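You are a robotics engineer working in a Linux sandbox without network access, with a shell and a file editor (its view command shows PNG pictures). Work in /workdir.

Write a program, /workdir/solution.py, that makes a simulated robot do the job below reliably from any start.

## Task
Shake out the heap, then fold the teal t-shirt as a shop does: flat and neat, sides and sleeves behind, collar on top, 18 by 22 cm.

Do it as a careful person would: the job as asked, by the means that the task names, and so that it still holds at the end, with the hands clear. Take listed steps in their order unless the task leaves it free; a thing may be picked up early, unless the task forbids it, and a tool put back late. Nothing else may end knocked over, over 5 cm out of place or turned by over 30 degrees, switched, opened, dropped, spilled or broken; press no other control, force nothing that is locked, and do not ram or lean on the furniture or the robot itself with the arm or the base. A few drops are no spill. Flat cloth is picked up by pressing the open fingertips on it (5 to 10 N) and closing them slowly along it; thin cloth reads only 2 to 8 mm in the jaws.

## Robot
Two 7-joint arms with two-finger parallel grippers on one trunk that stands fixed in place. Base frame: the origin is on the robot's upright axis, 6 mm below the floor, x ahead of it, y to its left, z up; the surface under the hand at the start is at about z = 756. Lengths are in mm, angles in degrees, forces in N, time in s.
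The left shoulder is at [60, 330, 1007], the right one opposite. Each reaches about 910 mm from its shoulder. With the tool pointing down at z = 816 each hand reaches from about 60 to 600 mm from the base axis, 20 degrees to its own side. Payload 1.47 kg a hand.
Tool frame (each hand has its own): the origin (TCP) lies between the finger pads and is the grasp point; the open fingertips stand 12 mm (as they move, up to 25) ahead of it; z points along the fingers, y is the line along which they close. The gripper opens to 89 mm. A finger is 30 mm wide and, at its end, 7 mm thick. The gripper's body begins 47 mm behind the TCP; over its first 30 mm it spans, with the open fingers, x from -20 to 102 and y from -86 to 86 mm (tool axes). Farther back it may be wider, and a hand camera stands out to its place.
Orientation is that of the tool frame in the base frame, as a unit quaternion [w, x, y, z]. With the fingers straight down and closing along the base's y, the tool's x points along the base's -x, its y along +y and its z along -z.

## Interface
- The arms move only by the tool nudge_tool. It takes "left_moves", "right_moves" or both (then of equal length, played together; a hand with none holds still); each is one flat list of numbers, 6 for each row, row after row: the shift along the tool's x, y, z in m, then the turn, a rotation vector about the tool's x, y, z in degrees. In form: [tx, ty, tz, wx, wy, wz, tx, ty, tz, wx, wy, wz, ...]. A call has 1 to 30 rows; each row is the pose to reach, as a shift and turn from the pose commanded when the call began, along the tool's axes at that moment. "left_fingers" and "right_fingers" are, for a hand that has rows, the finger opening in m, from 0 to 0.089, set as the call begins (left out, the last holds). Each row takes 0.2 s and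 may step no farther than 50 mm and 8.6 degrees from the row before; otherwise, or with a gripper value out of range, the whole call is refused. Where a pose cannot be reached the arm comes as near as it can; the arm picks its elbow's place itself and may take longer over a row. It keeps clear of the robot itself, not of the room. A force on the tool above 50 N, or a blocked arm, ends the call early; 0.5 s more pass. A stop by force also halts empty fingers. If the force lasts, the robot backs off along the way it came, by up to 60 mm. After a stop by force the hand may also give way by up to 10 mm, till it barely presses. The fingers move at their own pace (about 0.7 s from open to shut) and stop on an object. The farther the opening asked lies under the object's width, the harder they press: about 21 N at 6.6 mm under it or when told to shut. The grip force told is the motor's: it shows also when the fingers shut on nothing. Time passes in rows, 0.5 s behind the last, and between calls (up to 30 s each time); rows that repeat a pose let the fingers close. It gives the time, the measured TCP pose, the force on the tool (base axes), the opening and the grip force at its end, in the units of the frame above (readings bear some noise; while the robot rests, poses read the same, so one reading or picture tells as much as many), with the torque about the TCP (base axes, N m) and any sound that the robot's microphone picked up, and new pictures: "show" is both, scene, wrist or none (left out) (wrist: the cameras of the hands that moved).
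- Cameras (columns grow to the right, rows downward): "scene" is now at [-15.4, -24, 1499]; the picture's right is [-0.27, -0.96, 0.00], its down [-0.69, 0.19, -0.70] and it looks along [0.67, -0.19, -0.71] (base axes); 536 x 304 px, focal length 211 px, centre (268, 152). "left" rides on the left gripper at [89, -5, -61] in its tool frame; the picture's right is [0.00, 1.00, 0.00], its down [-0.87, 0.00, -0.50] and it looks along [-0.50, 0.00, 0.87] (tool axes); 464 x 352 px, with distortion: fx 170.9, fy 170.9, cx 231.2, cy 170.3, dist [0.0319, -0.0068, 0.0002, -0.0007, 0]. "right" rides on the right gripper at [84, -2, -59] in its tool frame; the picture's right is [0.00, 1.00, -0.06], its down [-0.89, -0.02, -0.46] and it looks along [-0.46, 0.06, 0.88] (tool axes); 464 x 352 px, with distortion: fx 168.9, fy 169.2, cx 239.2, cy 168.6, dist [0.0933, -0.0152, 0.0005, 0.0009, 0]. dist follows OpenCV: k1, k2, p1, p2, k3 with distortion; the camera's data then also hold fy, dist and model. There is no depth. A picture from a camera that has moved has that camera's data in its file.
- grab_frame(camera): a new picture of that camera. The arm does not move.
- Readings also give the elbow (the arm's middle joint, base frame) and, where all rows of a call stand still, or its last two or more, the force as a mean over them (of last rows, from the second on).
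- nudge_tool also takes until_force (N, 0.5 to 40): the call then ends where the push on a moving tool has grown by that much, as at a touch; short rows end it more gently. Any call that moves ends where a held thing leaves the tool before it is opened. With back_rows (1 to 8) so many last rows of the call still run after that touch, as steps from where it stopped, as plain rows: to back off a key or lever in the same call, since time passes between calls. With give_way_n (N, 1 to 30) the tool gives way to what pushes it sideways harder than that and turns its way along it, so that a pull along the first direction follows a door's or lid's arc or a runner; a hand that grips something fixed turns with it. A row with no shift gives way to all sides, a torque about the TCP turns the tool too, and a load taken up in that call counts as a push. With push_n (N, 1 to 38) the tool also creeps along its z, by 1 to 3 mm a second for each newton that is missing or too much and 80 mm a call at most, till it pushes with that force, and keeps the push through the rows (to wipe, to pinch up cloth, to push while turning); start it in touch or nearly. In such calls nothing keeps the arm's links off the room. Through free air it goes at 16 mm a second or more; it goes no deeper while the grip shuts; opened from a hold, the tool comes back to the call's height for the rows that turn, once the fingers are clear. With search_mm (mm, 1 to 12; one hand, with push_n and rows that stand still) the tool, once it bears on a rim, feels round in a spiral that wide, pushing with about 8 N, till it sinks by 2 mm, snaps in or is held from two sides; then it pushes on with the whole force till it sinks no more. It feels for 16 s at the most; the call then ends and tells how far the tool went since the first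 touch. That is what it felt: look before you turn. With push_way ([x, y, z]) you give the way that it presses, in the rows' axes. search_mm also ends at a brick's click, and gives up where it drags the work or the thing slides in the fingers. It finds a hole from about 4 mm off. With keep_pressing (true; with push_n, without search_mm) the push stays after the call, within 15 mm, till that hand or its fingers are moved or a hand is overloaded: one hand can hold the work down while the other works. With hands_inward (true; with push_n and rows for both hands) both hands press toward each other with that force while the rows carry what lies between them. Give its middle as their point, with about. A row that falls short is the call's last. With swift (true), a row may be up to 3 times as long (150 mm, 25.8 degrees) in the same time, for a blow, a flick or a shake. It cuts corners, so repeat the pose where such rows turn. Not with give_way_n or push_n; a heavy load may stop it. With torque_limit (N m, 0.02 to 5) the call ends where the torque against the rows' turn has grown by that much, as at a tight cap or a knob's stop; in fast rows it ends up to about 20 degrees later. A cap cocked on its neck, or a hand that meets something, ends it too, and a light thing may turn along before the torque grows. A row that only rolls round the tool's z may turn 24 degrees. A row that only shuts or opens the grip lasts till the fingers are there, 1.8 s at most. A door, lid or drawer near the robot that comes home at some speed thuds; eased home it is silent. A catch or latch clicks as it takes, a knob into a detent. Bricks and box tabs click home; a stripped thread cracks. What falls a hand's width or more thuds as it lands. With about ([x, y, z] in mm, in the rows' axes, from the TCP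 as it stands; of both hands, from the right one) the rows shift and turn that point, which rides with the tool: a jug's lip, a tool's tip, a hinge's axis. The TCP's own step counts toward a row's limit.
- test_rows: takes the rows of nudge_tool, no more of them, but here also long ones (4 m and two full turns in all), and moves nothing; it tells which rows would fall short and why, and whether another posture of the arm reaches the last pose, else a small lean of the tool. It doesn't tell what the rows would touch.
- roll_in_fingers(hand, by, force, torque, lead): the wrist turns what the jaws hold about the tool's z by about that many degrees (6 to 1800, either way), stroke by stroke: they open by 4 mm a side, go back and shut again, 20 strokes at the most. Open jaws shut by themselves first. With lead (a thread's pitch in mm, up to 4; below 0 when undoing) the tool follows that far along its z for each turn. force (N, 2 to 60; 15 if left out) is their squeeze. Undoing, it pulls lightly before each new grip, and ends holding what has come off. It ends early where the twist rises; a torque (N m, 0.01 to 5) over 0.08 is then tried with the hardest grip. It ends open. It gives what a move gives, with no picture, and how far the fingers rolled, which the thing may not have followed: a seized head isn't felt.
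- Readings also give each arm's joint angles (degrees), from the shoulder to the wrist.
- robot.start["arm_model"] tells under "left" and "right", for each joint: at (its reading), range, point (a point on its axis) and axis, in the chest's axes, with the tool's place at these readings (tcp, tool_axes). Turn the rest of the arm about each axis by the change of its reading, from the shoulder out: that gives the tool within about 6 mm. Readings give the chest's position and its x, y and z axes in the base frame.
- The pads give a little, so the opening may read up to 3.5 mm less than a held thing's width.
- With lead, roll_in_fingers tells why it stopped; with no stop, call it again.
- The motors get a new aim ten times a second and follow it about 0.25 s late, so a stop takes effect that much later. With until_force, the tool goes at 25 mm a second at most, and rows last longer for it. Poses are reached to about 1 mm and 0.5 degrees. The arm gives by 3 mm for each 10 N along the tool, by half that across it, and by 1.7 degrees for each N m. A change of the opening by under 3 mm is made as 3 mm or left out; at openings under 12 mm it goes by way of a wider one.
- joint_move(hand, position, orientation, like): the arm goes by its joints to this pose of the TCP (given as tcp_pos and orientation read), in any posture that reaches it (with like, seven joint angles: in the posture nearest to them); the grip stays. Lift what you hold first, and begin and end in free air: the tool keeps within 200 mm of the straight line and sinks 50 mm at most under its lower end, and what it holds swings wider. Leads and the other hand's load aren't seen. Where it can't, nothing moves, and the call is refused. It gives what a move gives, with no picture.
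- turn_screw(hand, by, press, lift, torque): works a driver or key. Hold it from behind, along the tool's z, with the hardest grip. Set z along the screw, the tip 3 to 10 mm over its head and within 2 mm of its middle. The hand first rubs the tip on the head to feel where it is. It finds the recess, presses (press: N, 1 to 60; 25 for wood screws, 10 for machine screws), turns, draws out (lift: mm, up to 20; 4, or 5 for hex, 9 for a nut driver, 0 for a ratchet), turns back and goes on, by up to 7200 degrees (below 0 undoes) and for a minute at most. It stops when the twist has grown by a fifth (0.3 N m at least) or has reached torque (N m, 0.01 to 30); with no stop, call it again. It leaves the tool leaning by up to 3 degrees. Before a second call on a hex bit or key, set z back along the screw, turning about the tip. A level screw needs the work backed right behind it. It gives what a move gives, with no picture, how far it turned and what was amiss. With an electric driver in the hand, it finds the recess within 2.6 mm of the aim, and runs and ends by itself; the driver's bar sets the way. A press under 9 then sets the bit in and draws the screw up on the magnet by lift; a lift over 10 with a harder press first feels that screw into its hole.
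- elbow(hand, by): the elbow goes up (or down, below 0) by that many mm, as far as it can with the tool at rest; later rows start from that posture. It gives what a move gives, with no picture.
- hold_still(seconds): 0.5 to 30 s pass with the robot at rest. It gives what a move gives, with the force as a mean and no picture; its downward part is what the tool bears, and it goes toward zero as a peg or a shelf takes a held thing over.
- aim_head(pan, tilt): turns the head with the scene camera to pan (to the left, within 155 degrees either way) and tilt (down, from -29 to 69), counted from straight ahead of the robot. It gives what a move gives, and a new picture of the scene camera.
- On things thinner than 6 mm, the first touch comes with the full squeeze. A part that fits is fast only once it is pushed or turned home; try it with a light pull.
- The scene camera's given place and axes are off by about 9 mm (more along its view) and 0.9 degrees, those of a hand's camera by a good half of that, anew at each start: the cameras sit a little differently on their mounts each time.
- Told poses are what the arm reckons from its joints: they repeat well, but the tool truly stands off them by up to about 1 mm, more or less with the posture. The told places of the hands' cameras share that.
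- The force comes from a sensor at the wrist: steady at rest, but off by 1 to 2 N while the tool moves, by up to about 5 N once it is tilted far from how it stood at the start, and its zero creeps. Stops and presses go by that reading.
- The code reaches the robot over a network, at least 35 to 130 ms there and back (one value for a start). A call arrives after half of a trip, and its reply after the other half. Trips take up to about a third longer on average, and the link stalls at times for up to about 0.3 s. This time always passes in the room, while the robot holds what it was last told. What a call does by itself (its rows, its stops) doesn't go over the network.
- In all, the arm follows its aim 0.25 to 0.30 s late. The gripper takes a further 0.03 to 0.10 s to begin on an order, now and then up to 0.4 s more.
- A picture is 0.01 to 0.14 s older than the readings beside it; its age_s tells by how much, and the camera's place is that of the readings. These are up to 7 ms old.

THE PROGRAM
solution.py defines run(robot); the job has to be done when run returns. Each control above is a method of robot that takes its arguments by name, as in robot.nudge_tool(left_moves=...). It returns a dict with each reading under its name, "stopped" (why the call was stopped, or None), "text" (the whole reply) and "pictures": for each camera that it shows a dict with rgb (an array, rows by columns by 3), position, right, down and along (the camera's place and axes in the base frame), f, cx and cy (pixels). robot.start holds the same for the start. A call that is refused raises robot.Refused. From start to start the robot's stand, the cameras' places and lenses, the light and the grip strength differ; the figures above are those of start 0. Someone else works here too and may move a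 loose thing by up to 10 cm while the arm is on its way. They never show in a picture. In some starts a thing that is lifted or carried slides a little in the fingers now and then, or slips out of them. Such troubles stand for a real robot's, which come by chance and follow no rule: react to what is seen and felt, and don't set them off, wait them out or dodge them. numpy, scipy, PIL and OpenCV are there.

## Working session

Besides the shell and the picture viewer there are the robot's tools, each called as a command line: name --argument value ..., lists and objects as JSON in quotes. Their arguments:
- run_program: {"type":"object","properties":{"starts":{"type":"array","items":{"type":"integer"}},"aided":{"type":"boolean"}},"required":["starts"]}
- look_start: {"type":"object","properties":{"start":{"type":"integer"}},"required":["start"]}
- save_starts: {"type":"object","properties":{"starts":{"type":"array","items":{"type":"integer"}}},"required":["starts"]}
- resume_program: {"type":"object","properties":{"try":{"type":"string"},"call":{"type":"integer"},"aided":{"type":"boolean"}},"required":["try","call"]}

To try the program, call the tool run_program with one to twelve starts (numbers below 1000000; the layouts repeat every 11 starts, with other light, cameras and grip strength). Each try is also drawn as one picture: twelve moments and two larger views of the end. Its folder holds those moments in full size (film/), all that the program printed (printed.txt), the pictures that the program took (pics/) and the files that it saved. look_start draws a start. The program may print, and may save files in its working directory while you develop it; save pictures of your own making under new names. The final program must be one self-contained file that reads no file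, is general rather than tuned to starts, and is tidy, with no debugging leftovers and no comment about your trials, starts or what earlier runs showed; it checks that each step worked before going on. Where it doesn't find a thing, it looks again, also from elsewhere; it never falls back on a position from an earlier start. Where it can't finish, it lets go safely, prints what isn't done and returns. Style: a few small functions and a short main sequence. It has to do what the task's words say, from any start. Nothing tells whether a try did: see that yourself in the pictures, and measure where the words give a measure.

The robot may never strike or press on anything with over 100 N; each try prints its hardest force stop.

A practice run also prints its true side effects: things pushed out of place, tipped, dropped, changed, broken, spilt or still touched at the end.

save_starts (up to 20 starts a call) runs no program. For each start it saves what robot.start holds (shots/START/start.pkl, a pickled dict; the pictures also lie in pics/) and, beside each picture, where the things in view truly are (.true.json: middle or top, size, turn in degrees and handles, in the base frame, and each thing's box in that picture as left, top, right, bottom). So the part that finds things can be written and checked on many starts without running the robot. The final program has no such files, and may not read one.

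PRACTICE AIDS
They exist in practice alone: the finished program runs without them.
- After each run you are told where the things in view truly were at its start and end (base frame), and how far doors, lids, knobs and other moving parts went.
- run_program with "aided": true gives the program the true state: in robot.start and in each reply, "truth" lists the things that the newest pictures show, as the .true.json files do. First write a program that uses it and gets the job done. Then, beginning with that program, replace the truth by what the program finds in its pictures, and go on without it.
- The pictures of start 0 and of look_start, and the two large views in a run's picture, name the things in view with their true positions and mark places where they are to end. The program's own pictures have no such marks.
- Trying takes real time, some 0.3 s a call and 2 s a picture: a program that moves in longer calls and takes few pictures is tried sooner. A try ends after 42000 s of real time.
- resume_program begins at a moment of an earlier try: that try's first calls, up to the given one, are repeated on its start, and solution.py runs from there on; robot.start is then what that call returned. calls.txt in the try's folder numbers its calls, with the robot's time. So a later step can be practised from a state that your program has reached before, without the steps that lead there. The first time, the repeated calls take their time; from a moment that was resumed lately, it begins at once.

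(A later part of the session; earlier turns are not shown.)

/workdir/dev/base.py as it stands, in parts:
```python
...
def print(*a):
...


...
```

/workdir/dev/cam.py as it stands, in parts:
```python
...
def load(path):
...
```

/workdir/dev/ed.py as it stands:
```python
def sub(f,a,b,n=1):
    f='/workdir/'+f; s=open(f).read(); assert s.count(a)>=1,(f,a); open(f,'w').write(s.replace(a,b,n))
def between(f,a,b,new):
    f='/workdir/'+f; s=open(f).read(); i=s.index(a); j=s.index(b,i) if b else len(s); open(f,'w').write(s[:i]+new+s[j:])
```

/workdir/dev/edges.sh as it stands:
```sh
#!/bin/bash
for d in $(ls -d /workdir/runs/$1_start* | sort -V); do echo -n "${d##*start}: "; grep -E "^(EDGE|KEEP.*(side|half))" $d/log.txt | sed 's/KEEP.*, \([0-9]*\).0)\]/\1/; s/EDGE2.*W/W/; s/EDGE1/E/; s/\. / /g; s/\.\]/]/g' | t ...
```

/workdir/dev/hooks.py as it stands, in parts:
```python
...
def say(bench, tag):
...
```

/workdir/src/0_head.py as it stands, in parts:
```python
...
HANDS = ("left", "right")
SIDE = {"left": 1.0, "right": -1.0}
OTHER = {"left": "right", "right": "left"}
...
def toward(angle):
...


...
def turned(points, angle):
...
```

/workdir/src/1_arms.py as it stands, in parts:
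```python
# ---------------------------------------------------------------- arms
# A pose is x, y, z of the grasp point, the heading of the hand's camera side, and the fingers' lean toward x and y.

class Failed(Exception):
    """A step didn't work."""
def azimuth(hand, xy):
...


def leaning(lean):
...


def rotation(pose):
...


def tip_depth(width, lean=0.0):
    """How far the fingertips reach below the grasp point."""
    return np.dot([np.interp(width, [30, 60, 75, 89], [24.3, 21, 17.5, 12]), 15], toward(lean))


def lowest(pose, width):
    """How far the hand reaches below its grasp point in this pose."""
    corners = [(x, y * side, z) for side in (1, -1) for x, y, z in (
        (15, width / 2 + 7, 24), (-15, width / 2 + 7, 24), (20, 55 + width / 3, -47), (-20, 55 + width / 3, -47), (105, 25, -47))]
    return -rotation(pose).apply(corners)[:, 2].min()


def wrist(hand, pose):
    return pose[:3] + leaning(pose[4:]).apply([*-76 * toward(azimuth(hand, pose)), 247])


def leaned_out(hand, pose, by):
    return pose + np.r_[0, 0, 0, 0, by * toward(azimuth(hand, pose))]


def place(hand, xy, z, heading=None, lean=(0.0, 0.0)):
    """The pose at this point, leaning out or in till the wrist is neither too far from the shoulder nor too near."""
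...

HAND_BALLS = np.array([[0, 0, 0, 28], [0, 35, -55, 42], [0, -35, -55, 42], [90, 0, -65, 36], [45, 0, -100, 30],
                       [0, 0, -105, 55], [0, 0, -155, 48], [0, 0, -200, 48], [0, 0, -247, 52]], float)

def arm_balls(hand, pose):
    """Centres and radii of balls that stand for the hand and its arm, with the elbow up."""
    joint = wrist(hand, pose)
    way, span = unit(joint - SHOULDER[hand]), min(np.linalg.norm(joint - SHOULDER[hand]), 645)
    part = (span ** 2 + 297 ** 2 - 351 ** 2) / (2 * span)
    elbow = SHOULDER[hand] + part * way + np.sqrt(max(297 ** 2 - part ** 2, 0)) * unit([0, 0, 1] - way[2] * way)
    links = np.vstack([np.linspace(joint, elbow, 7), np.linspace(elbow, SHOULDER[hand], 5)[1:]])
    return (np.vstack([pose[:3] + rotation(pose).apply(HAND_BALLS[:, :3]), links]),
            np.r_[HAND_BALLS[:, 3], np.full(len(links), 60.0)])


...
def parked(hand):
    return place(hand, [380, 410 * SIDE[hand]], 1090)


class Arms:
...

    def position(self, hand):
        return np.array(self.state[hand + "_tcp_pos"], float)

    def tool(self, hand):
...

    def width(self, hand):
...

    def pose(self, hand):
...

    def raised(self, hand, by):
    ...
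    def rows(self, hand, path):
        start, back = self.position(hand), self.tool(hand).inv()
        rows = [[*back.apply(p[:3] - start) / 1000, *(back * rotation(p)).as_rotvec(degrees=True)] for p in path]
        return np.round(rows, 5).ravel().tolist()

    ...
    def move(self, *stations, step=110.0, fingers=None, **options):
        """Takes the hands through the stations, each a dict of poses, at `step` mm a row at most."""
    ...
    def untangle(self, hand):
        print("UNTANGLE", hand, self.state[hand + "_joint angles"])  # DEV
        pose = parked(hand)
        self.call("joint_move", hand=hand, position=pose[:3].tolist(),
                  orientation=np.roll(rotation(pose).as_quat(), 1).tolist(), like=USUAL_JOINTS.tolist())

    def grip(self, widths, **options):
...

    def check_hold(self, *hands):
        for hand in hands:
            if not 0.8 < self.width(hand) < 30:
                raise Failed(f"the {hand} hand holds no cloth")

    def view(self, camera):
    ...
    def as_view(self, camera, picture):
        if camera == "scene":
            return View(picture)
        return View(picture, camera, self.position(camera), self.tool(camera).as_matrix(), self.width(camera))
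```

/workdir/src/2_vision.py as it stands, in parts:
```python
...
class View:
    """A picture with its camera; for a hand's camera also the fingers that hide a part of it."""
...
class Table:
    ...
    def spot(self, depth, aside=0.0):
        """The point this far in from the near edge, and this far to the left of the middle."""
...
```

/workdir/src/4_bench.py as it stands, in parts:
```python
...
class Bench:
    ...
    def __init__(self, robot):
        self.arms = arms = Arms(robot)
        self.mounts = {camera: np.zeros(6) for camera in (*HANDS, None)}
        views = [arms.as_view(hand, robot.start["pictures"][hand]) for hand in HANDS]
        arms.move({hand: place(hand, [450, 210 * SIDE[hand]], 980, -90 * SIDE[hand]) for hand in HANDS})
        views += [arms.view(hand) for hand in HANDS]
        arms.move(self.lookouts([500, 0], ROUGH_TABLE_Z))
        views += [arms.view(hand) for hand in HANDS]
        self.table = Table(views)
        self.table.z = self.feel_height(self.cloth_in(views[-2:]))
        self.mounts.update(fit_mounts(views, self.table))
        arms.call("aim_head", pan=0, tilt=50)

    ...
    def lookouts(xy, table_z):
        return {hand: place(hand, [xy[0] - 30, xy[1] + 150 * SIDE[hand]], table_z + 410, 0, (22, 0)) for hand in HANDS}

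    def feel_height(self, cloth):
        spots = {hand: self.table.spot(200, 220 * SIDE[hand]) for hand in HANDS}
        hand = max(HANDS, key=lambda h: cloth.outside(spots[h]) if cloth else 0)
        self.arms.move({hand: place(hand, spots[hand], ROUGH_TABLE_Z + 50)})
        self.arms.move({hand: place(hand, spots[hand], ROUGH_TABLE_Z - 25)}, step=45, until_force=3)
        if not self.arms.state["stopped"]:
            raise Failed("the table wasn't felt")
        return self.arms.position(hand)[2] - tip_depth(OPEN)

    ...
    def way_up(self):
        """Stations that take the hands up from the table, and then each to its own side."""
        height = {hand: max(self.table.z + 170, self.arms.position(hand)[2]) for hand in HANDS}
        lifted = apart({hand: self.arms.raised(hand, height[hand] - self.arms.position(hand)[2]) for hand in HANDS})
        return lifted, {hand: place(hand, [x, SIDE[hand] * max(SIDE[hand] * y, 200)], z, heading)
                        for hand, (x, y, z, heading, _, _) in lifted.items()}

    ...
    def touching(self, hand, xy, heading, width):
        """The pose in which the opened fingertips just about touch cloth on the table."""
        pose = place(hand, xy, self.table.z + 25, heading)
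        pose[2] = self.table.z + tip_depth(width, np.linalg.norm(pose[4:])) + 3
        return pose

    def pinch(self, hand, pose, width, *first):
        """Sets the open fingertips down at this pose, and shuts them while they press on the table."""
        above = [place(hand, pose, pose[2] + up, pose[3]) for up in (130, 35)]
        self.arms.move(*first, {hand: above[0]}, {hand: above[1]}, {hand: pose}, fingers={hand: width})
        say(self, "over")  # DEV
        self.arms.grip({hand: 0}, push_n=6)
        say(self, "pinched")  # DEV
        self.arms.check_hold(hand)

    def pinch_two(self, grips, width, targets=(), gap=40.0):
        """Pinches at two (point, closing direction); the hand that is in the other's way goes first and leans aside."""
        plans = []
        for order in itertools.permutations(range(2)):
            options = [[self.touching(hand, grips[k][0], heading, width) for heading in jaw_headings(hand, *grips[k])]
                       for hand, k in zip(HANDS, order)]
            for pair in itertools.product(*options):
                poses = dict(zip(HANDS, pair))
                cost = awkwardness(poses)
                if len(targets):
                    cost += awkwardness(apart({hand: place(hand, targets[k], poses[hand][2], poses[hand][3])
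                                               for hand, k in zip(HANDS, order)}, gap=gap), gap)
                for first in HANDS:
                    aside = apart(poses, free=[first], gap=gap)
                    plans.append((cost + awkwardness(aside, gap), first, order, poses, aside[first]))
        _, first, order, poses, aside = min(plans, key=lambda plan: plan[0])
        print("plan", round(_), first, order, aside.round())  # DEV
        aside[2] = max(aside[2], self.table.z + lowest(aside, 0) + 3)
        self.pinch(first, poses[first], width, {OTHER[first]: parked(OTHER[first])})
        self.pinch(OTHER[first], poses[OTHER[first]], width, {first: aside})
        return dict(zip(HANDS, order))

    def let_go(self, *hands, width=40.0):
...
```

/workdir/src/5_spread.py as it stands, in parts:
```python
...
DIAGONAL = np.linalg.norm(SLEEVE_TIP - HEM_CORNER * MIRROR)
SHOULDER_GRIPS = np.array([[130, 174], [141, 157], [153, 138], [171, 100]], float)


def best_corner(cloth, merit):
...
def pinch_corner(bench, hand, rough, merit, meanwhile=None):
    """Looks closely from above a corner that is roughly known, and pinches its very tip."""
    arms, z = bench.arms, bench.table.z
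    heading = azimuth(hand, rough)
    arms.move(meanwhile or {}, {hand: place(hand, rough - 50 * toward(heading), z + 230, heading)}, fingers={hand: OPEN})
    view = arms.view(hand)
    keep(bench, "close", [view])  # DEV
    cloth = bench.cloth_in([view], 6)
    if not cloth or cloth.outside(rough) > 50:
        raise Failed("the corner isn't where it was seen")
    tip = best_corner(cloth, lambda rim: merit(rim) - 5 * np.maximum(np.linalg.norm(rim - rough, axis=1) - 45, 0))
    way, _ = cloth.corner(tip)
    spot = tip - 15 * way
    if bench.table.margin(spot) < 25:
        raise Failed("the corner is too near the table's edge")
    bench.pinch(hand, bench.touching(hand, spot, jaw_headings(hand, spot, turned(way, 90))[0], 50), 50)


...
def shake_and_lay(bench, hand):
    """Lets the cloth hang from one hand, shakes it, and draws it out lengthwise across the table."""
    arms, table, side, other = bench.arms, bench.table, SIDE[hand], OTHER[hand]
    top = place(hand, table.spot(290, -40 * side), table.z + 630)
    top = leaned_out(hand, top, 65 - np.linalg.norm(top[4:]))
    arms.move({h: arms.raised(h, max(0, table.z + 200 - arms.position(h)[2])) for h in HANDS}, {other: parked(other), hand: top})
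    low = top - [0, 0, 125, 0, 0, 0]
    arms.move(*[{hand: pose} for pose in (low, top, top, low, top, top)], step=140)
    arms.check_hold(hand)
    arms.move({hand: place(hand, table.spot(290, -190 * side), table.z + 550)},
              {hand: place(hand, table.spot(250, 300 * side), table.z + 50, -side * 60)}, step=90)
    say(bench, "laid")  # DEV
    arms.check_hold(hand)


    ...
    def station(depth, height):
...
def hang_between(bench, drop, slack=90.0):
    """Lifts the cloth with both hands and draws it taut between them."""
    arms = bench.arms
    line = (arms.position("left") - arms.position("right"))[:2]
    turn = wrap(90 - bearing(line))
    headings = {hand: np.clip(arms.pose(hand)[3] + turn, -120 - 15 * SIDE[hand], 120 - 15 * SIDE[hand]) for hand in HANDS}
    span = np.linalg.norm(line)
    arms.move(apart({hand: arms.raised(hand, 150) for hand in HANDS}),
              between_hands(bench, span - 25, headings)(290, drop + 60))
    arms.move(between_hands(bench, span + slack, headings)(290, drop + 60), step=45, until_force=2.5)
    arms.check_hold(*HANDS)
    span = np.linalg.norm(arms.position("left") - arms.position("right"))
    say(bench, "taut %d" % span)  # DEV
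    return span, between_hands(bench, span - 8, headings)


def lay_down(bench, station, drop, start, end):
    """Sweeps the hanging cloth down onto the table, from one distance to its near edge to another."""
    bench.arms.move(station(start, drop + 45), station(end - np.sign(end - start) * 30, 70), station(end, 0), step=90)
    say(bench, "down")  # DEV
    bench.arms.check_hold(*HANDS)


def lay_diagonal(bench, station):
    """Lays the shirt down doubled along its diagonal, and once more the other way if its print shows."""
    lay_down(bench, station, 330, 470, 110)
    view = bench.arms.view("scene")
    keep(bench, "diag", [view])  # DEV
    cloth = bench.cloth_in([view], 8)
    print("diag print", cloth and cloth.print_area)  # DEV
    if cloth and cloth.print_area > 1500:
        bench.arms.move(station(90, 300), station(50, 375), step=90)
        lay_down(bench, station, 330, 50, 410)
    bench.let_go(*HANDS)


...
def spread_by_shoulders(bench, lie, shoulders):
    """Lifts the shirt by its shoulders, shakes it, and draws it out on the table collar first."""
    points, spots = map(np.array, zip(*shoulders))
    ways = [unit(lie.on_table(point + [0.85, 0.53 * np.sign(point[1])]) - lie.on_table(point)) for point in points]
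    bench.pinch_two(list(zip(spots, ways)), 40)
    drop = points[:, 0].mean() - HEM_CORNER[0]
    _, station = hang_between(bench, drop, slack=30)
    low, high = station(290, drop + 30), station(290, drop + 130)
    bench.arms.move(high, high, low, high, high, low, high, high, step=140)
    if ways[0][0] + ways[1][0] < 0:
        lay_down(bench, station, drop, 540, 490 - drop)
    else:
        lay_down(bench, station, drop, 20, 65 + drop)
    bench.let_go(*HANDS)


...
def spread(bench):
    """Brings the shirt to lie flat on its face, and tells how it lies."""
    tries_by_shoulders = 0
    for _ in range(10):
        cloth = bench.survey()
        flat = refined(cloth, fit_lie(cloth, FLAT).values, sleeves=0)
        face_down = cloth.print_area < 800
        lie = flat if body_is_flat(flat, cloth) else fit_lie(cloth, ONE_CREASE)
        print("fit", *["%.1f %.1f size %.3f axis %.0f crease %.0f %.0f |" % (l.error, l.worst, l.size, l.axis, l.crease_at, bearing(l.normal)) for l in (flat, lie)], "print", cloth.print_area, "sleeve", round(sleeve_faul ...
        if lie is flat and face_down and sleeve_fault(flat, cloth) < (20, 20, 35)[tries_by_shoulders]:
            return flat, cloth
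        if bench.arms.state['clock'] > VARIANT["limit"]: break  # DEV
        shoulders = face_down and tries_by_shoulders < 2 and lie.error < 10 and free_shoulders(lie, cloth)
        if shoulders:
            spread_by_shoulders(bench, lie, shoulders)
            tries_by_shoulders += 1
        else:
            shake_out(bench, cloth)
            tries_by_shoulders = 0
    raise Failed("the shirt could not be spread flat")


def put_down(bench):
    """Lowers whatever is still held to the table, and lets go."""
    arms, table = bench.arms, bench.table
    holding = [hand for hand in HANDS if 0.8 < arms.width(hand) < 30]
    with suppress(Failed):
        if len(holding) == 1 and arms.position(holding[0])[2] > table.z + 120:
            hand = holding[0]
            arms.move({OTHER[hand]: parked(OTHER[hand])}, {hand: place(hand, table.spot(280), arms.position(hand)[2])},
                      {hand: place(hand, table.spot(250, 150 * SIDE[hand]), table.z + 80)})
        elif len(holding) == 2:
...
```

View /workdir/dev/m.png

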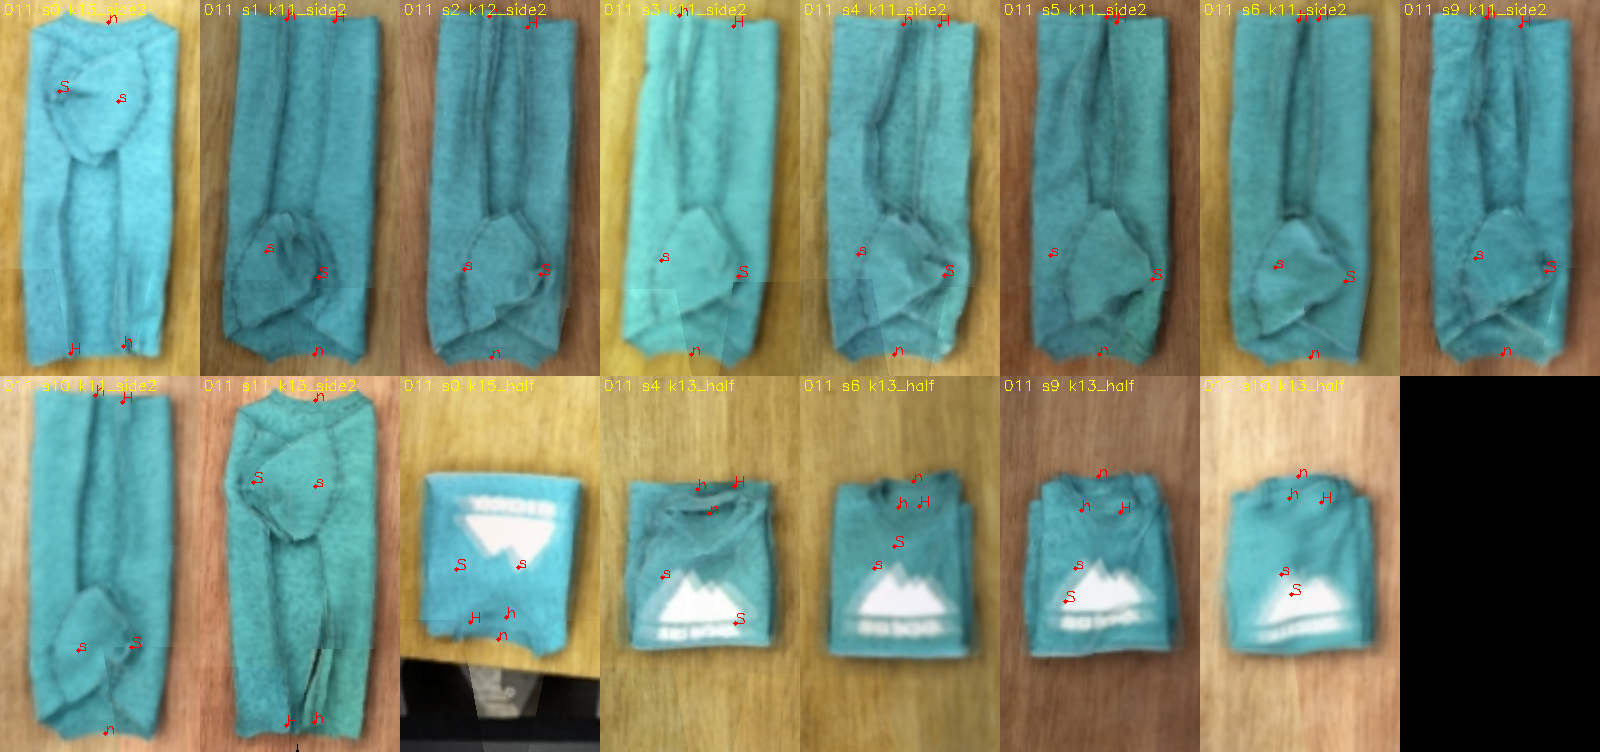

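```bash
cd /workdir && python - <<'E'
import pickle,glob
for f in sorted(glob.glob('runs/011_start*/k*_half.pkl'))[:12]:
    d=pickle.load(open(f,'rb')); t=[t for t in d['state'].get('truth',[]) if 'lies_open' in t]
    print(f[5:18], t[0] if t and 'start0' in f else [(k,v) for k,v in t[0].items() if k in('size','lies_open','top_z','turn')] if t else None)
E
```

```text
011_start0/k1 {'name': 'teal t-shirt', 'centre': [409.0, 15.0, 768.0], 'corners': [[311.0, 104.0, 771.0], [292.0, -68.0, 760.0], [495.0, -88.0, 763.0], [504.0, 106.0, 767.0]], 'top_z': 796.0, 'own_corners': [[329.0, 6.0, 762.0], [322.0, 50.0, 767.0], [391.0, -9.0, 767.0], [389.0, 68.0, 765.0]], 'lies_open': 0.27, 'neck': [301.0, 15.0, 757.0]}
011_start10/k [('top_z', 801.0), ('lies_open', 0.26)]
011_start4/k1 [('top_z', 806.0), ('lies_open', 0.25)]
011_start6/k1 [('top_z', 785.0), ('lies_open', 0.26)]
011_start9/k1 [('top_z', 786.0), ('lies_open', 0.27)]
```

```bash
cd /workdir && ls runs/011_start6/film; python -c "
from PIL import Image
import glob
for f in sorted(glob.glob('runs/011_start6/film/*'))[-3:]: print(f, Image.open(f).size)
print(Image.open('runs/011_start6/film.png').size)"; cat runs/011_start6/log.txt | cut -c1-190 | tail -42
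```

```text
00_0s.png
01_11s.png
02_24s.png
03_35s.png
04_43s.png
05_56s.png
06_68s.png
07_80s.png
08_93s.png
09_111s.png
10_127s.png
11_137s.png
runs/011_start6/film/09_111s.png (640, 400)
runs/011_start6/film/10_127s.png (640, 400)
runs/011_start6/film/11_137s.png (640, 400)
(1280, 1000)
over      t 55.6 r 623 | l [379, 34, 775, -86, 0, 0] w 39.9 F [0.0, 0.0, 0.6] | r [381, -410, 1091, -14, 0, 0] w 88.8 F [-0.1, 0.0, -0.3]
pinched   t 57.4 r 655 | l [379, 34, 774, -86, 0, 0] w 2.4 F [-1.4, 1.2, 6.6] | r [381, -410, 1091, -14, 0, 0] w 88.8 F [0.0, 0.0, -0.2]
over      t 60.0 r 701 | l [379, 33, 774, -86, 0, -1] w 2.4 F [-0.5, -0.4, 4.3] | r [570, -246, 774, -22, 0, 0] w 39.6 F [1.0, 0.0, 3.1]
pinched   t 61.2 r 730 | l [379, 33, 774, -86, 0, -1] w 2.4 F [-0.3, -0.4, 4.2] | r [570, -246, 774, -22, 0, 0] w 3.3 F [0.6, 1.1, 5.1]
taut 363  t 65.0 r 794 | l [521, 183, 1162, -120, 1, 0] w 2.4 F [0.0, -2.4, -0.1] | r [520, -180, 1162, -56, 0, 0] w 3.3 F [0.0, 2.4, -0.3]
down      t 71.3 r 882 | l [367, 178, 780, -121, 0, 0] w 2.4 F [-0.3, -1.3, 0.1] | r [368, -179, 778, -57, 0, 0] w 3.3 F [0.3, 1.3, 0.5]
KEEP 07_survey t 76.5 [(0.94, 771.0)]
  slender 1.0
fit 1.5 6.7 size 0.984 axis 179 crease 1000 0 | 1.5 6.7 size 0.984 axis 179 crease 1000 0 | print 0.0 sleeve 15
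  tip off 9 -1 aim 86
  tip off 16 -22 aim 86
plan 222 left (1, 0) [ 386. -220.  774.   -1.   13.  -22.]
over      t 79.6 r 926 | l [384, -220, 774, -1, 0, 0] w 36.0 F [-0.7, -0.6, 2.1] | r [379, -409, 1088, -14, 0, 0] w 88.5 F [0.1, 0.0, 0.1]
pinched   t 81.2 r 951 | l [386, -219, 774, -1, 0, 0] w 3.6 F [-0.3, 1.8, 6.8] | r [378, -409, 1088, -14, 0, 0] w 88.5 F [0.0, 0.0, 0.0]
over      t 83.6 r 988 | l [387, -220, 777, -1, 13, -22] w 3.6 F [0.1, 0.7, 4.2] | r [682, -159, 774, -1, 0, 0] w 36.3 F [0.3, 0.0, 1.4]
pinched   t 85.2 r 1017 | l [387, -220, 777, -1, 13, -22] w 3.6 F [0.1, 0.5, 4.2] | r [682, -158, 774, -1, 0, 0] w 3.3 F [-1.8, 0.3, 6.7]
folded    t 87.4 r 1058 | l [395, 1, 786, -1, 0, 0] w 3.6 F [0.1, -0.3, 0.6] | r [686, -65, 784, -1, 0, 0] w 3.3 F [0.0, -0.4, 0.6]
KEEP 08_placed t 87.4 [(0.71, 785.0)]
KEEP 09_side1 t 92.8 [(0.71, 777.0)]
EDGE1 1.4 [85. 83. 79. 72. 67.]
  tip off -2 1 aim 88
  tip off 8 -6 aim 95
plan 222 right (0, 1) [389. 192. 774.   2.  13.  21.]
over      t 96.7 r 1115 | l [380, 410, 1090, 14, 0, 0] w 88.8 F [-0.1, -0.1, 0.2] | r [388, 191, 774, 3, 0, 0] w 36.3 F [-0.1, 0.1, 0.8]
pinched   t 98.3 r 1137 | l [380, 410, 1090, 14, 0, 0] w 88.8 F [-0.1, -0.1, 0.1] | r [389, 191, 774, 2, 0, 0] w 2.4 F [-0.4, -2.1, 6.2]
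over      t 101.5 r 1186 | l [692, 124, 774, 2, 0, 0] w 36.0 F [-0.1, -0.3, 2.3] | r [389, 191, 776, 2, 13, 21] w 2.4 F [0.1, -0.4, 3.9]
pinched   t 103.0 r 1213 | l [693, 124, 774, 2, 0, 0] w 3.3 F [-1.5, -0.9, 5.3] | r [389, 191, 776, 2, 13, 21] w 2.4 F [0.0, -0.1, 3.8]
folded    t 105.2 r 1261 | l [696, 28, 784, 2, 0, 0] w 3.3 F [-0.2, 0.0, 0.9] | r [402, -41, 786, 2, 0, 0] w 2.4 F [0.0, 0.0, 0.2]
KEEP 10_placed t 105.2 [(0.48, 783.0)]
KEEP 11_side2 t 111.0 [(0.49, 783.0)]
EDGE2 [ 96. 103. 109. 111. 114.] W [171. 172. 172. 171. 163.]
half [718. -14.] [[301.0, -71.0], [314.0, 58.0]] [[709.0, -79.0], [701.0, 52.0]]
plan 181 left (1, 0) [314.  58. 774.  89.   0.   0.]
over      t 114.2 r 1320 | l [313, 59, 775, 89, 0, 0] w 36.0 F [-0.4, 0.8, 6.0] | r [380, -411, 1090, -14, 0, 0] w 88.8 F [0.6, -0.6, 0.3]
pinched   t 116.2 r 1349 | l [313, 58, 776, 89, 0, 0] w 3.3 F [-0.1, -0.1, 5.1] | r [380, -410, 1090, -14, 0, 0] w 88.8 F [0.0, -0.1, 0.1]
over      t 118.4 r 1383 | l [314, 58, 776, 89, 0, 0] w 3.3 F [-2.2, 0.1, 10.2] | r [302, -71, 775, -91, 0, 0] w 36.3 F [0.2, 0.0, 5.0]
pinched   t 124.0 r 1489 | l [314, 58, 776, 89, 0, 0] w 3.3 F [-2.1, 0.3, 9.7] | r [303, -70, 775, -91, 0, 0] w 4.5 F [-0.1, -0.7, 6.5]
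folded    t 127.4 r 1549 | l [702, 53, 792, 89, 0, 0] w 2.7 F [-0.1, 0.0, 1.0] | r [708, -80, 793, -91, 0, 0] w 3.9 F [-0.4, -0.4, 0.2]
KEEP 12_placed t 127.4 [(0.23, 787.0)]
UNTANGLE left [-29.0, -1.6, 51.7, 94.3, -7.8, 66.3, 24.9]
KEEP 13_half t 136.9 [(0.26, 785.0)]
END 232 x 180 fill 0.91 print 9952
```

View /workdir/runs/011_start6/film.png

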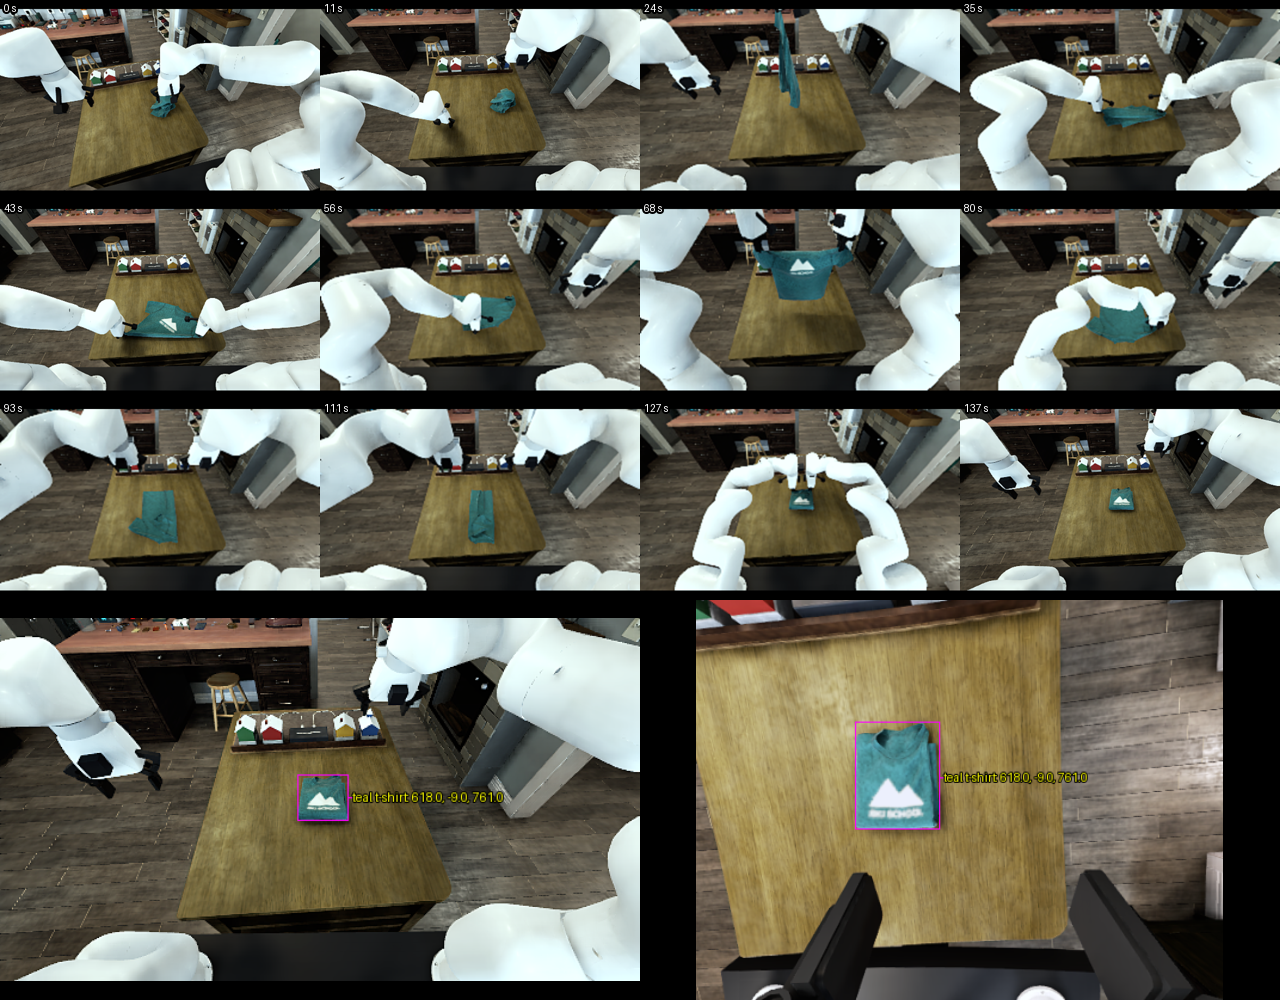

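```bash
cd /workdir && dev/edges.sh 010; grep -h VARIANT runs/010_start{0,1,2,3,4,5,6,7,8,9,10,11}/log.txt | cut -c1-200; dev/edges.sh 011; for s in 0 1 2 3 4 5 6 9 10 11; do echo -n "$s: "; grep -h "tip off" runs/011_start$s/log.txt | sed 's/ *tip off//' | tr '\n' ';'; echo; done; grep -n "corners = " -A8 runs/010_start0/solution.py | grep -E "HEM_CORNER|targets"
```

```text
0: 781;E 1.8 [92 93 89 90 90];782;W [186 194 189 188 189];792;785;
1: 
2: 778;E 1.5 [ 99 104 100 104 100];783;W [179 183 180 183 178];807;806;
3: 781;E 1.4 [91 94 93 91 88];783;W [179 182 182 176 172];814;816;
4: 
5: 771;E 0.9 [87 83 80 80 77];775;W [175 177 175 178 175];802;802;
6: 772;E 1.4 [87 91 91 92 89];773;W [175 178 180 181 178];795;801;
7: 
8: 785;E 1.4 [92 96 95 95 93];789;W [184 183 176 177 168];809;802;
9: 779;E 1.5 [87 88 85 83 80];779;W [179 187 189 187 180];802;801;
10: 783;E 2.0 [95 97 92 89 84];785;W [191 197 190 189 185];801;806;
11: 780;E 1.9 [ 93 100 101 98 93];786;W [186 200 200 193 184];811;812;
VARIANT 0 {'limit': 150, 'lax': 25, 'hem_takes': 22, 'sleeve_takes': 36, 'half_takes': 12, 'blend': 0, 'roll': 0, 'side_arc': 0.55, 'half_arc': 0.5, 'top_inset': 12, 'half_rest': 25}
VARIANT 1 {'limit': 150, 'lax': 25, 'hem_takes': 22, 'sleeve_takes': 36, 'half_takes': 12, 'blend': 1, 'roll': 0, 'side_arc': 0.55, 'half_arc': 0.65, 'top_inset': 12, 'half_rest': 25}
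VARIANT 2 {'limit': 150, 'lax': 25, 'hem_takes': 22, 'sleeve_takes': 36, 'half_takes': 12, 'blend': 0, 'roll': 18, 'side_arc': 0.55, 'half_arc': 0.8, 'top_inset': 12, 'half_rest': 25}
VARIANT 3 {'limit': 150, 'lax': 25, 'hem_takes': 22, 'sleeve_takes': 36, 'half_takes': 12, 'blend': 1, 'roll': 18, 'side_arc': 0.55, 'half_arc': 0.5, 'top_inset': 20, 'half_rest': 25}
VARIANT 4 {'limit': 150, 'lax': 25, 'hem_takes': 22, 'sleeve_takes': 36, 'half_takes': 12, 'blend': 0, 'roll': 0, 'side_arc': 0.7, 'half_arc': 0.65, 'top_inset': 20, 'half_rest': 25}
VARIANT 5 {'limit': 150, 'lax': 25, 'hem_takes': 22, 'sleeve_takes': 36, 'half_takes': 12, 'blend': 1, 'roll': 0, 'side_arc': 0.7, 'half_arc': 0.8, 'top_inset': 20, 'half_rest': 25}
VARIANT 6 {'limit': 150, 'lax': 25, 'hem_takes': 22, 'sleeve_takes': 36, 'half_takes': 12, 'blend': 0, 'roll': 18, 'side_arc': 0.7, 'half_arc': 0.5, 'top_inset': 12, 'half_rest': 12}
VARIANT 7 {'limit': 150, 'lax': 25, 'hem_takes': 22, 'sleeve_takes': 36, 'half_takes': 12, 'blend': 1, 'roll': 18, 'side_arc': 0.7, 'half_arc': 0.65, 'top_inset': 12, 'half_rest': 12}
VARIANT 8 {'limit': 150, 'lax': 25, 'hem_takes': 22, 'sleeve_takes': 36, 'half_takes': 12, 'blend': 0, 'roll': 0, 'side_arc': 0.85, 'half_arc': 0.8, 'top_inset': 12, 'half_rest': 12}
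VARIANT 9 {'limit': 150, 'lax': 25, 'hem_takes': 22, 'sleeve_takes': 36, 'half_takes': 12, 'blend': 1, 'roll': 0, 'side_arc': 0.85, 'half_arc': 0.5, 'top_inset': 20, 'half_rest': 12}
VARIANT 10 {'limit': 150, 'lax': 25, 'hem_takes': 22, 'sleeve_takes': 36, 'half_takes': 12, 'blend': 0, 'roll': 18, 'side_arc': 0.85, 'half_arc': 0.65, 'top_inset': 20, 'half_rest': 12}
VARIANT 11 {'limit': 150, 'lax': 25, 'hem_takes': 22, 'sleeve_takes': 36, 'half_takes': 12, 'blend': 1, 'roll': 18, 'side_arc': 0.85, 'half_arc': 0.8, 'top_inset': 20, 'half_rest': 12}
0: 778;E 1.6 [89 92 91 92 91];786;W [170 184 187 185 184];796;
1: 783;E 1.6 [81 80 81 77 75];785;W [174 177 183 183 181];
2: 779;E 1.3 [83 88 89 88 84];783;W [169 171 172 170 165];
3: 781;E 1.2 [88 88 89 90 85];785;W [164 171 175 177 171];
4: 787;E 1.3 [98 90 83 82 77];796;W [177 177 178 179 161];806;
5: 774;E 1.3 [84 82 82 82 78];777;W [162 164 170 169 162];
6: 777;E 1.4 [85 83 79 72 67];783;W [171 172 172 171 163];785;
7: 
8: 
9: 770;E 1.5 [84 85 88 86 80];779;W [173 176 179 173 167];786;
10: 788;E 2.1 [79 84 86 84 77];785;W [168 177 177 174 161];801;
11: 779;E 1.7 [83 92 91 91 91];781;W [159 174 184 188 178];
0:  -9 -1 aim 86; 8 -1 aim 86; 3 -5 aim 81; 10 13 aim 81;
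1:  5 -4 aim 86; -18 9 aim 86; -4 5 aim 91; 13 -4 aim 94;
2:  7 0 aim 86; -5 2 aim 86; -1 1 aim 86; 11 -4 aim 85;
3:  9 0 aim 86; 4 16 aim 86; -3 3 aim 84; 12 -3 aim 84;
4:  9 -1 aim 86; -13 5 aim 86; -2 2 aim 79; 15 -4 aim 91;
5:  7 -1 aim 86; -7 9 aim 86; -1 3 aim 89; 11 -6 aim 91;
6:  9 -1 aim 86; 16 -22 aim 86; -2 1 aim 88; 8 -6 aim 95;
9:  9 -1 aim 86; -2 7 aim 86; -2 0 aim 88; 10 0 aim 87;
10:  9 -3 aim 86; 26 -16 aim 86; -2 2 aim 90; 15 -4 aim 90;
11:  -8 1 aim 86; 2 2 aim 86; 5 -4 aim 85; 16 11 aim 81;
937:    corners = ((HEM_CORNER, (-1, 1), (18, -10), VARIANT["hem_takes"]), (SLEEVE_TIP, (0.2, 1), (-3, -14), VARIANT["sleeve_takes"]))
938-    grips, targets = [], []
944-        targets.append(spot + (2 * (crease - (spot - lie.middle) @ out) + unrolls) * out)
```

```bash
cd /workdir && for s in 0 1 2 3 9 11; do echo "== $s"; grep -E "^(folded|EDGE1|pinched)" runs/011_start$s/log.txt | grep -B3 -A0 EDGE1 | sed 's/F \[[^]]*\]//g; s/ t .* r [0-9]* |/|/' | tail -3; done; grep -n "roll" runs/011_start0/solution.py | head
```

```text
== 0
pinched  | l [647, 234, 783, -1, 0, 0] w 3.6  | r [340, 158, 784, -1, 3, 5] w 4.0 
folded   | l [636, -14, 801, -2, 6, 22] w 3.6  | r [341, 65, 794, -2, 20, 28] w 3.6 
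EDGE1 1.6 [89. 92. 91. 92. 91.]
== 1
pinched  | l [400, -229, 784, -4, 15, -25] w 3.5  | r [670, -151, 780, -4, 0, 0] w 5.2 
folded   | l [412, 32, 801, -4, -1, -25] w 3.5  | r [677, -68, 790, -4, 0, 0] w 5.2 
EDGE1 1.6 [81. 80. 81. 77. 75.]
== 2
pinched  | l [385, -231, 782, -3, 15, -26] w 3.2  | r [668, -159, 779, -3, 0, 0] w 3.2 
folded   | l [398, 24, 802, -3, -1, -25] w 3.2  | r [673, -64, 789, -3, 0, 0] w 3.2 
EDGE1 1.3 [83. 88. 89. 88. 84.]
== 3
pinched  | l [416, -235, 787, -4, 19, -30] w 3.0  | r [702, -152, 784, -4, 0, 0] w 3.7 
folded   | l [437, 35, 805, -4, -2, -25] w 3.0  | r [711, -63, 793, -4, 0, 0] w 3.7 
EDGE1 1.2 [88. 88. 89. 90. 85.]
== 9
pinched  | l [378, -238, 776, -1, 15, -26] w 2.9  | r [657, -149, 774, -2, 0, 0] w 3.3 
folded   | l [383, 24, 792, -1, 0, -20] w 2.9  | r [659, -58, 784, -2, 0, 0] w 3.3 
EDGE1 1.5 [84. 85. 88. 86. 80.]
== 11
pinched  | l [647, 235, 783, -1, 0, 0] w 3.6  | r [352, 152, 784, -1, 2, 4] w 3.6 
folded   | l [641, -14, 799, 0, 4, 18] w 3.6  | r [357, 60, 798, -1, 18, 24] w 3.6 
EDGE1 1.7 [83. 92. 91. 91. 91.]
147:        return Rotation.from_quat(np.roll(self.state[hand + "_orientation"], -1))
215:                  orientation=np.roll(rotation(pose).as_quat(), 1).tolist(), like=USUAL_JOINTS.tolist())
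909:def fold_over(bench, grips, targets, rest_height, arc, gap, wipe, roll=0):
920:            poses[hand] = place(hand, xy, z + 60, start[hand][3], -roll * which[hand] * part * unit(way))
946:    for (corner, sticks_out, inset, unrolls), crease in zip(corners, creases):
951:        targets.append(spot + (2 * (crease - (spot - lie.middle) @ out) + unrolls) * out)
953:    fold_over(bench, grips, targets, 14, 0.7, 60, VARIANT["side_wipe"], VARIANT["roll"])
1055:    VARIANT.update([dict(side_wipe=None, roll=25), dict(side_wipe=(30, 50, 10), roll=0), dict(side_wipe=(30, 50, 10), roll=20)][n // 4])
```

```bash
cd /workdir && cp -r src dev/old/src_011 && PYTHONPATH=dev python - <<'E'
from ed import *
A='src/1_arms.py'
sub(A,'''# A pose is x, y, z of the grasp point, the heading of the hand's camera side, and the fingers' lean toward x and y.
''','''# A pose is x, y, z of the shut fingertips, the heading of the hand's camera side, and the fingers' lean toward x and y.

FINGERTIPS = np.array([0.0, 0.0, 24.0])

''')
between(A,'def tip_depth','def leaned_out','''def tip_depth(width, lean=0.0):
    """How far the fingers reach below a pose's point when they are opened this wide."""
    return np.dot([np.interp(width, [30, 60, 75, 89], [0.3, -3, -6.5, -12]), 15], toward(lean))


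def lowest(pose, width):
    """How far any part of the hand reaches below this pose's point."""
    corners = [(x, y * side, z) for side in (1, -1) for x, y, z in (
        (15, width / 2 + 7, 0), (-15, width / 2 + 7, 0), (20, 55 + width / 3, -71), (-20, 55 + width / 3, -71),
        (105, 25, -71))]
    return -rotation(pose).apply(corners)[:, 2].min()


def wrist(hand, pose):
    return pose[:3] + leaning(pose[4:]).apply([*-76 * toward(azimuth(hand, pose)), 271])


''')
between(A,'HAND_BALLS =','def arm_balls','''HAND_BALLS = np.array([[0, 0, -24, 28], [0, 35, -79, 42], [0, -35, -79, 42], [90, 0, -89, 36], [45, 0, -124, 30],
                       [0, 0, -129, 55], [0, 0, -179, 48], [0, 0, -224, 48], [0, 0, -271, 52]], float)


''')
sub(A,'410 * SIDE[hand]], 1090)','410 * SIDE[hand]], 1066)')
sub(A,'''    def position(self, hand):
        return np.array(self.state[hand + "_tcp_pos"], float)
''','''    def tcp(self, hand):
        return np.array(self.state[hand + "_tcp_pos"], float)

    def position(self, hand):
        return self.tcp(hand) + self.tool(hand).apply(FINGERTIPS)
''')
sub(A,'''        start, back = self.position(hand), self.tool(hand).inv()
        rows = [[*back.apply(p[:3] - start) / 1000, *(back * rotation(p)).as_rotvec(degrees=True)] for p in path]
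''','''        start, back = self.tcp(hand), self.tool(hand).inv()
        rows = [[*back.apply(pose[:3] - rotation(pose).apply(FINGERTIPS) - start) / 1000,
                 *(back * rotation(pose)).as_rotvec(degrees=True)] for pose in path]
''')
sub(A,'position=pose[:3].tolist(),','position=(pose[:3] - rotation(pose).apply(FINGERTIPS)).tolist(),')
sub(A,'View(picture, camera, self.position(camera),','View(picture, camera, self.tcp(camera),')
B='src/4_bench.py'
sub(B,'210 * SIDE[hand]], 980,','210 * SIDE[hand]], 956,')
sub(B,'[xy[0] - 30, xy[1] + 150 * SIDE[hand]], table_z + 410,','[xy[0] - 20, xy[1] + 150 * SIDE[hand]], table_z + 388,')
sub(B,'ROUGH_TABLE_Z + 50','ROUGH_TABLE_Z + 26'); sub(B,'ROUGH_TABLE_Z - 25','ROUGH_TABLE_Z - 49')
sub(B,'self.table.z + 170','self.table.z + 146')
sub(B,'place(hand, xy, self.table.z + 25, heading)','place(hand, xy, self.table.z, heading)')
between(B,'    def pinch(self','    def pinch_two','''    def pinch(self, hand, pose, width, outward, *first):
        """Sets the open fingertips down and shuts them while they press; after a miss, takes a deeper bite."""
        arms = self.arms
        stations = [*first, {hand: place(hand, pose, pose[2] + 130, pose[3])}]
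        for deeper in (0, 8, 18):
            bite = pose - np.r_[deeper * outward, 0, 0, 0, 0]
            arms.move(*stations, {hand: place(hand, bite, bite[2] + 35, bite[3])}, {hand: bite}, fingers={hand: width})
            say(self, "over")  # DEV
            arms.grip({hand: 0}, push_n=6)
            say(self, "pinched")  # DEV
            if arms.holds(hand):
                return
            print("MISSED")  # DEV
            arms.move({hand: arms.raised(hand, 35)})
            arms.grip({hand: width})
            stations = []
        raise Failed(f"the {hand} hand caught no cloth")

''')
sub(B,'"""Pinches at two (point, closing direction); the hand that is in the other\'s way goes first and leans aside."""',
      '"""Pinches the rim at two (point, way out); the hand that is in the other\'s way goes first and leans aside."""')
sub(B,'''        self.pinch(first, poses[first], width, {OTHER[first]: parked(OTHER[first])})
        self.pinch(OTHER[first], poses[OTHER[first]], width, {first: aside})
        return dict(zip(HANDS, order))
''','''        second, which = OTHER[first], dict(zip(HANDS, order))
        self.pinch(first, poses[first], width, grips[which[first]][1], {second: parked(second)})
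        aside[:2] = self.arms.position(first)[:2]
        self.pinch(second, poses[second], width, grips[which[second]][1], {first: aside})
        return which
''')
sub(A,'''    def check_hold(self, *hands):
        for hand in hands:
            if not 0.8 < self.width(hand) < 30:
                raise Failed(f"the {hand} hand holds no cloth")
''','''    def holds(self, hand):
        return 0.8 < self.width(hand) < 30

    def check_hold(self, *hands):
        for hand in hands:
            if not self.holds(hand):
                raise Failed(f"the {hand} hand has lost the cloth")
''')
S='src/5_spread.py'
sub(S,'z + 230, heading','z + 206, heading')
sub(S,'turned(way, 90))[0], 50), 50)','turned(way, 90))[0], 50), 50, way)')
sub(S,'table.spot(290, -40 * side), table.z + 630)','table.spot(305, -55 * side), table.z + 620)')
sub(S,'table.z + 200 - arms','table.z + 176 - arms')
sub(S,'step=140','step=130',9)
sub(S,'table.spot(290, -190 * side), table.z + 550)','table.spot(303, -204 * side), table.z + 537)')
sub(S,'table.z + 50, -side','table.z + 26, -side')
sub(S,'drop + 60','drop + 36',9)
sub(S,'drop + 45), station(end - np.sign(end - start) * 30, 70)','drop + 21), station(end - np.sign(end - start) * 30, 46)')
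sub(S,'station(90, 300), station(50, 375)','station(90, 276), station(50, 351)')
sub(S,'drop + 30), station(290, drop + 130)','drop + 6), station(290, drop + 106)')
sub(S,'if 0.8 < arms.width(hand) < 30]','if arms.holds(hand)]')
sub(S,'table.z + 120','table.z + 96'); sub(S,'table.z + 80','table.z + 56',9)
sub(S,'cloth.print_area > 1500','cloth.print_area > PRINT_SHOWS'); sub(S,'cloth.print_area < 800','cloth.print_area < PRINT_SHOWS')
sub(S,'''[171, 100]], float)
''','''[171, 100]], float)
PRINT_SHOWS = 180.0
''')
E
grep -h "^fit" runs/01[01]_start*/log.txt | awk '{print $2,$3,$12,$13,$23,$25}' | sort -n | head -50 | column -c 200; grep -h "diag print" runs/0{09,10,11}_start*/log.txt | awk '{print $3}' | sort -n | tr '\n' ' '
```

```text
0.0 0.0 0.0 0.0 0.0 0.0 0.0 0.0 0.0 0.0 272.0 624.0 736.0 5104.0 6000.0 6004.0 6272.0 6276.0 6316.0 6320.0 6424.0 6560.0 6624.0 6628.0 6648.0 6664.0 6672.0 6728.0 6776.0 6808.0 6812.0 6820.0 6848.0 6868.0 6976.0 7048.0 7188.0 7220.0 7460.0 7580.0 7596.0 7652.0 7660.0 bash: column: command not found
```

```bash
cd /workdir && grep -H "^fit" runs/01[01]_start*/log.txt | sed 's/runs.//; s/_start/s/; s/.log.txt:fit//' | awk '{printf "%s %s/%s %s/%s p%d sl%s\n", $1,$2,$3,$12,$13,$23,$25}' | sort -k2 -n | paste - - - 
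```

```text
010s2 1.1/4.8 1.1/4.8 p0 sl22	010s6 1.1/8.3 1.1/8.3 p0 sl13	010s11 1.3/9.9 1.3/9.9 p0 sl15
011s11 1.3/11.0 1.3/11.0 p0 sl18	010s3 1.4/6.7 1.4/6.7 p0 sl16	010s4 1.4/9.6 1.4/9.6 p0 sl15
010s5 1.4/8.4 1.4/8.4 p0 sl15	011s2 1.4/6.4 1.4/6.4 p0 sl20	011s9 1.4/6.2 1.4/6.2 p0 sl11
011s6 1.5/6.7 1.5/6.7 p0 sl15	010s0 1.6/11.5 1.6/11.5 p0 sl19	010s7 1.6/6.4 1.6/6.4 p0 sl71
010s8 1.6/7.9 1.6/7.9 p0 sl29	011s0 1.6/11.4 1.6/11.4 p0 sl18	011s2 1.6/9.4 1.6/9.4 p0 sl11
011s4 1.6/9.8 1.6/9.8 p0 sl14	010s8 1.7/6.2 1.7/6.2 p0 sl10	011s5 1.7/10.2 1.7/10.2 p0 sl13
010s2 1.8/7.0 1.8/7.0 p0 sl21	011s1 1.8/10.3 1.8/10.3 p0 sl15	010s7 1.9/6.6 1.9/6.6 p0 sl61
010s8 1.9/10.4 1.9/10.4 p0 sl29	010s9 1.9/11.7 1.9/11.7 p0 sl12	011s3 2.0/7.5 2.0/7.5 p0 sl13
010s4 2.1/7.2 2.1/7.2 p0 sl10	010s7 2.1/8.2 2.1/8.2 p0 sl66	010s7 2.1/8.6 2.1/8.6 p0 sl4
010s8 2.1/12.3 2.1/12.3 p0 sl44	011s10 2.1/7.4 2.1/7.4 p0 sl13	010s4 2.4/8.1 2.4/8.1 p0 sl10
011s8 2.5/17.2 4.8/10.5 p0 sl17	010s10 2.6/11.0 2.6/11.0 p0 sl13	010s4 2.8/11.1 3.5/15.4 p0 sl73
011s7 3.2/14.2 5.6/31.8 p0 sl16	011s7 3.9/19.2 6.8/37.7 p5928 sl18	010s2 24.0/89.0 3.3/13.2 p0 sl128
011s8 27.3/82.8 3.9/20.0 p0 sl126	010s4 27.4/84.3 3.5/14.1 p0 sl131	010s3 27.5/85.1 2.5/10.9 p0 sl130
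011s9 28.2/84.2 3.3/20.4 p0 sl127	010s11 28.3/88.0 4.7/21.0 p0 sl134	011s10 28.3/87.0 3.9/20.4 p0 sl133
011s3 28.3/83.9 3.3/13.9 p0 sl129	010s10 28.4/84.8 3.7/24.1 p0 sl124	011s6 28.4/83.2 4.2/23.0 p0 sl126
011s11 28.5/84.5 3.8/20.4 p0 sl130	011s2 28.5/84.0 3.5/21.6 p0 sl130	010s8 28.6/88.0 4.3/32.2 p0 sl127
010s7 29.2/87.3 4.7/24.9 p1268 sl135	011s7 30.8/86.8 2.8/15.6 p316 sl125	010s5 32.7/95.3 3.9/24.8 p0 sl136
010s9 33.8/92.9 4.1/25.7 p0 sl130	010s6 34.7/102.7 3.9/26.0 p0 sl99	010s0 35.5/100.2 4.0/23.0 p0 sl97
011s5 36.1/103.9 3.4/22.6 p0 sl103	011s0 36.9/101.7 4.1/24.5 p0 sl64	011s4 38.4/110.2 4.0/14.7 p0 sl100
010s7 39.3/104.2 3.5/22.4 p0 sl64	010s1 40.8/117.2 4.1/24.6 p1136 sl102	011s5 42.6/115.8 3.5/27.8 p0 sl103
011s7 42.7/96.2 5.1/21.2 p0 sl56	011s1 43.2/82.1 3.8/19.5 p0 sl41	011s5 53.6/120.5 16.6/74.0 p0 sl162
011s8 57.2/128.3 5.2/20.6 p0 sl102	010s1 62.7/159.7 4.9/31.7 p0 sl78	010s6 80.1/217.8 71.8/143.3 p0 sl218
011s6 81.1/217.5 71.6/152.9 p0 sl218	011s8 82.7/231.4 71.1/149.0 p0 sl196	010s8 83.0/227.1 71.5/148.3 p0 sl192
010s4 84.3/210.7 72.1/145.4 p228 sl214	011s2 84.9/217.3 72.1/143.6 p196 sl216	011s10 86.9/238.0 70.6/143.2 p188 sl201
010s1 87.2/188.0 70.1/138.3 p260 sl174	010s10 91.0/197.7 70.9/142.5 p192 sl155	011s3 91.2/201.9 71.0/132.9 p148 sl150
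011s1 91.4/214.8 69.8/138.8 p248 sl155	010s7 91.8/202.5 69.6/131.5 p72 sl150	011s9 92.5/212.2 69.2/144.5 p0 sl155
010s2 92.7/207.5 71.7/141.7 p168 sl145	011s5 93.6/214.7 71.7/148.7 p0 sl156	011s0 93.8/229.3 70.5/149.4 p4364 sl275
010s11 94.9/256.0 75.6/176.2 p4672 sl277	011s11 95.3/257.1 75.1/201.5 p4632 sl277	011s4 95.4/250.2 73.0/146.1 p224 sl249
010s5 97.5/219.3 71.6/146.4 p0 sl199	010s9 99.2/233.0 69.6/145.9 p0 sl167	011s7 111.3/261.9 70.1/141.9 p80 sl224
010s0 115.5/289.9 70.1/151.8 p4328 sl218	010s3 116.3/273.8 70.0/141.5 p148 sl206	
```

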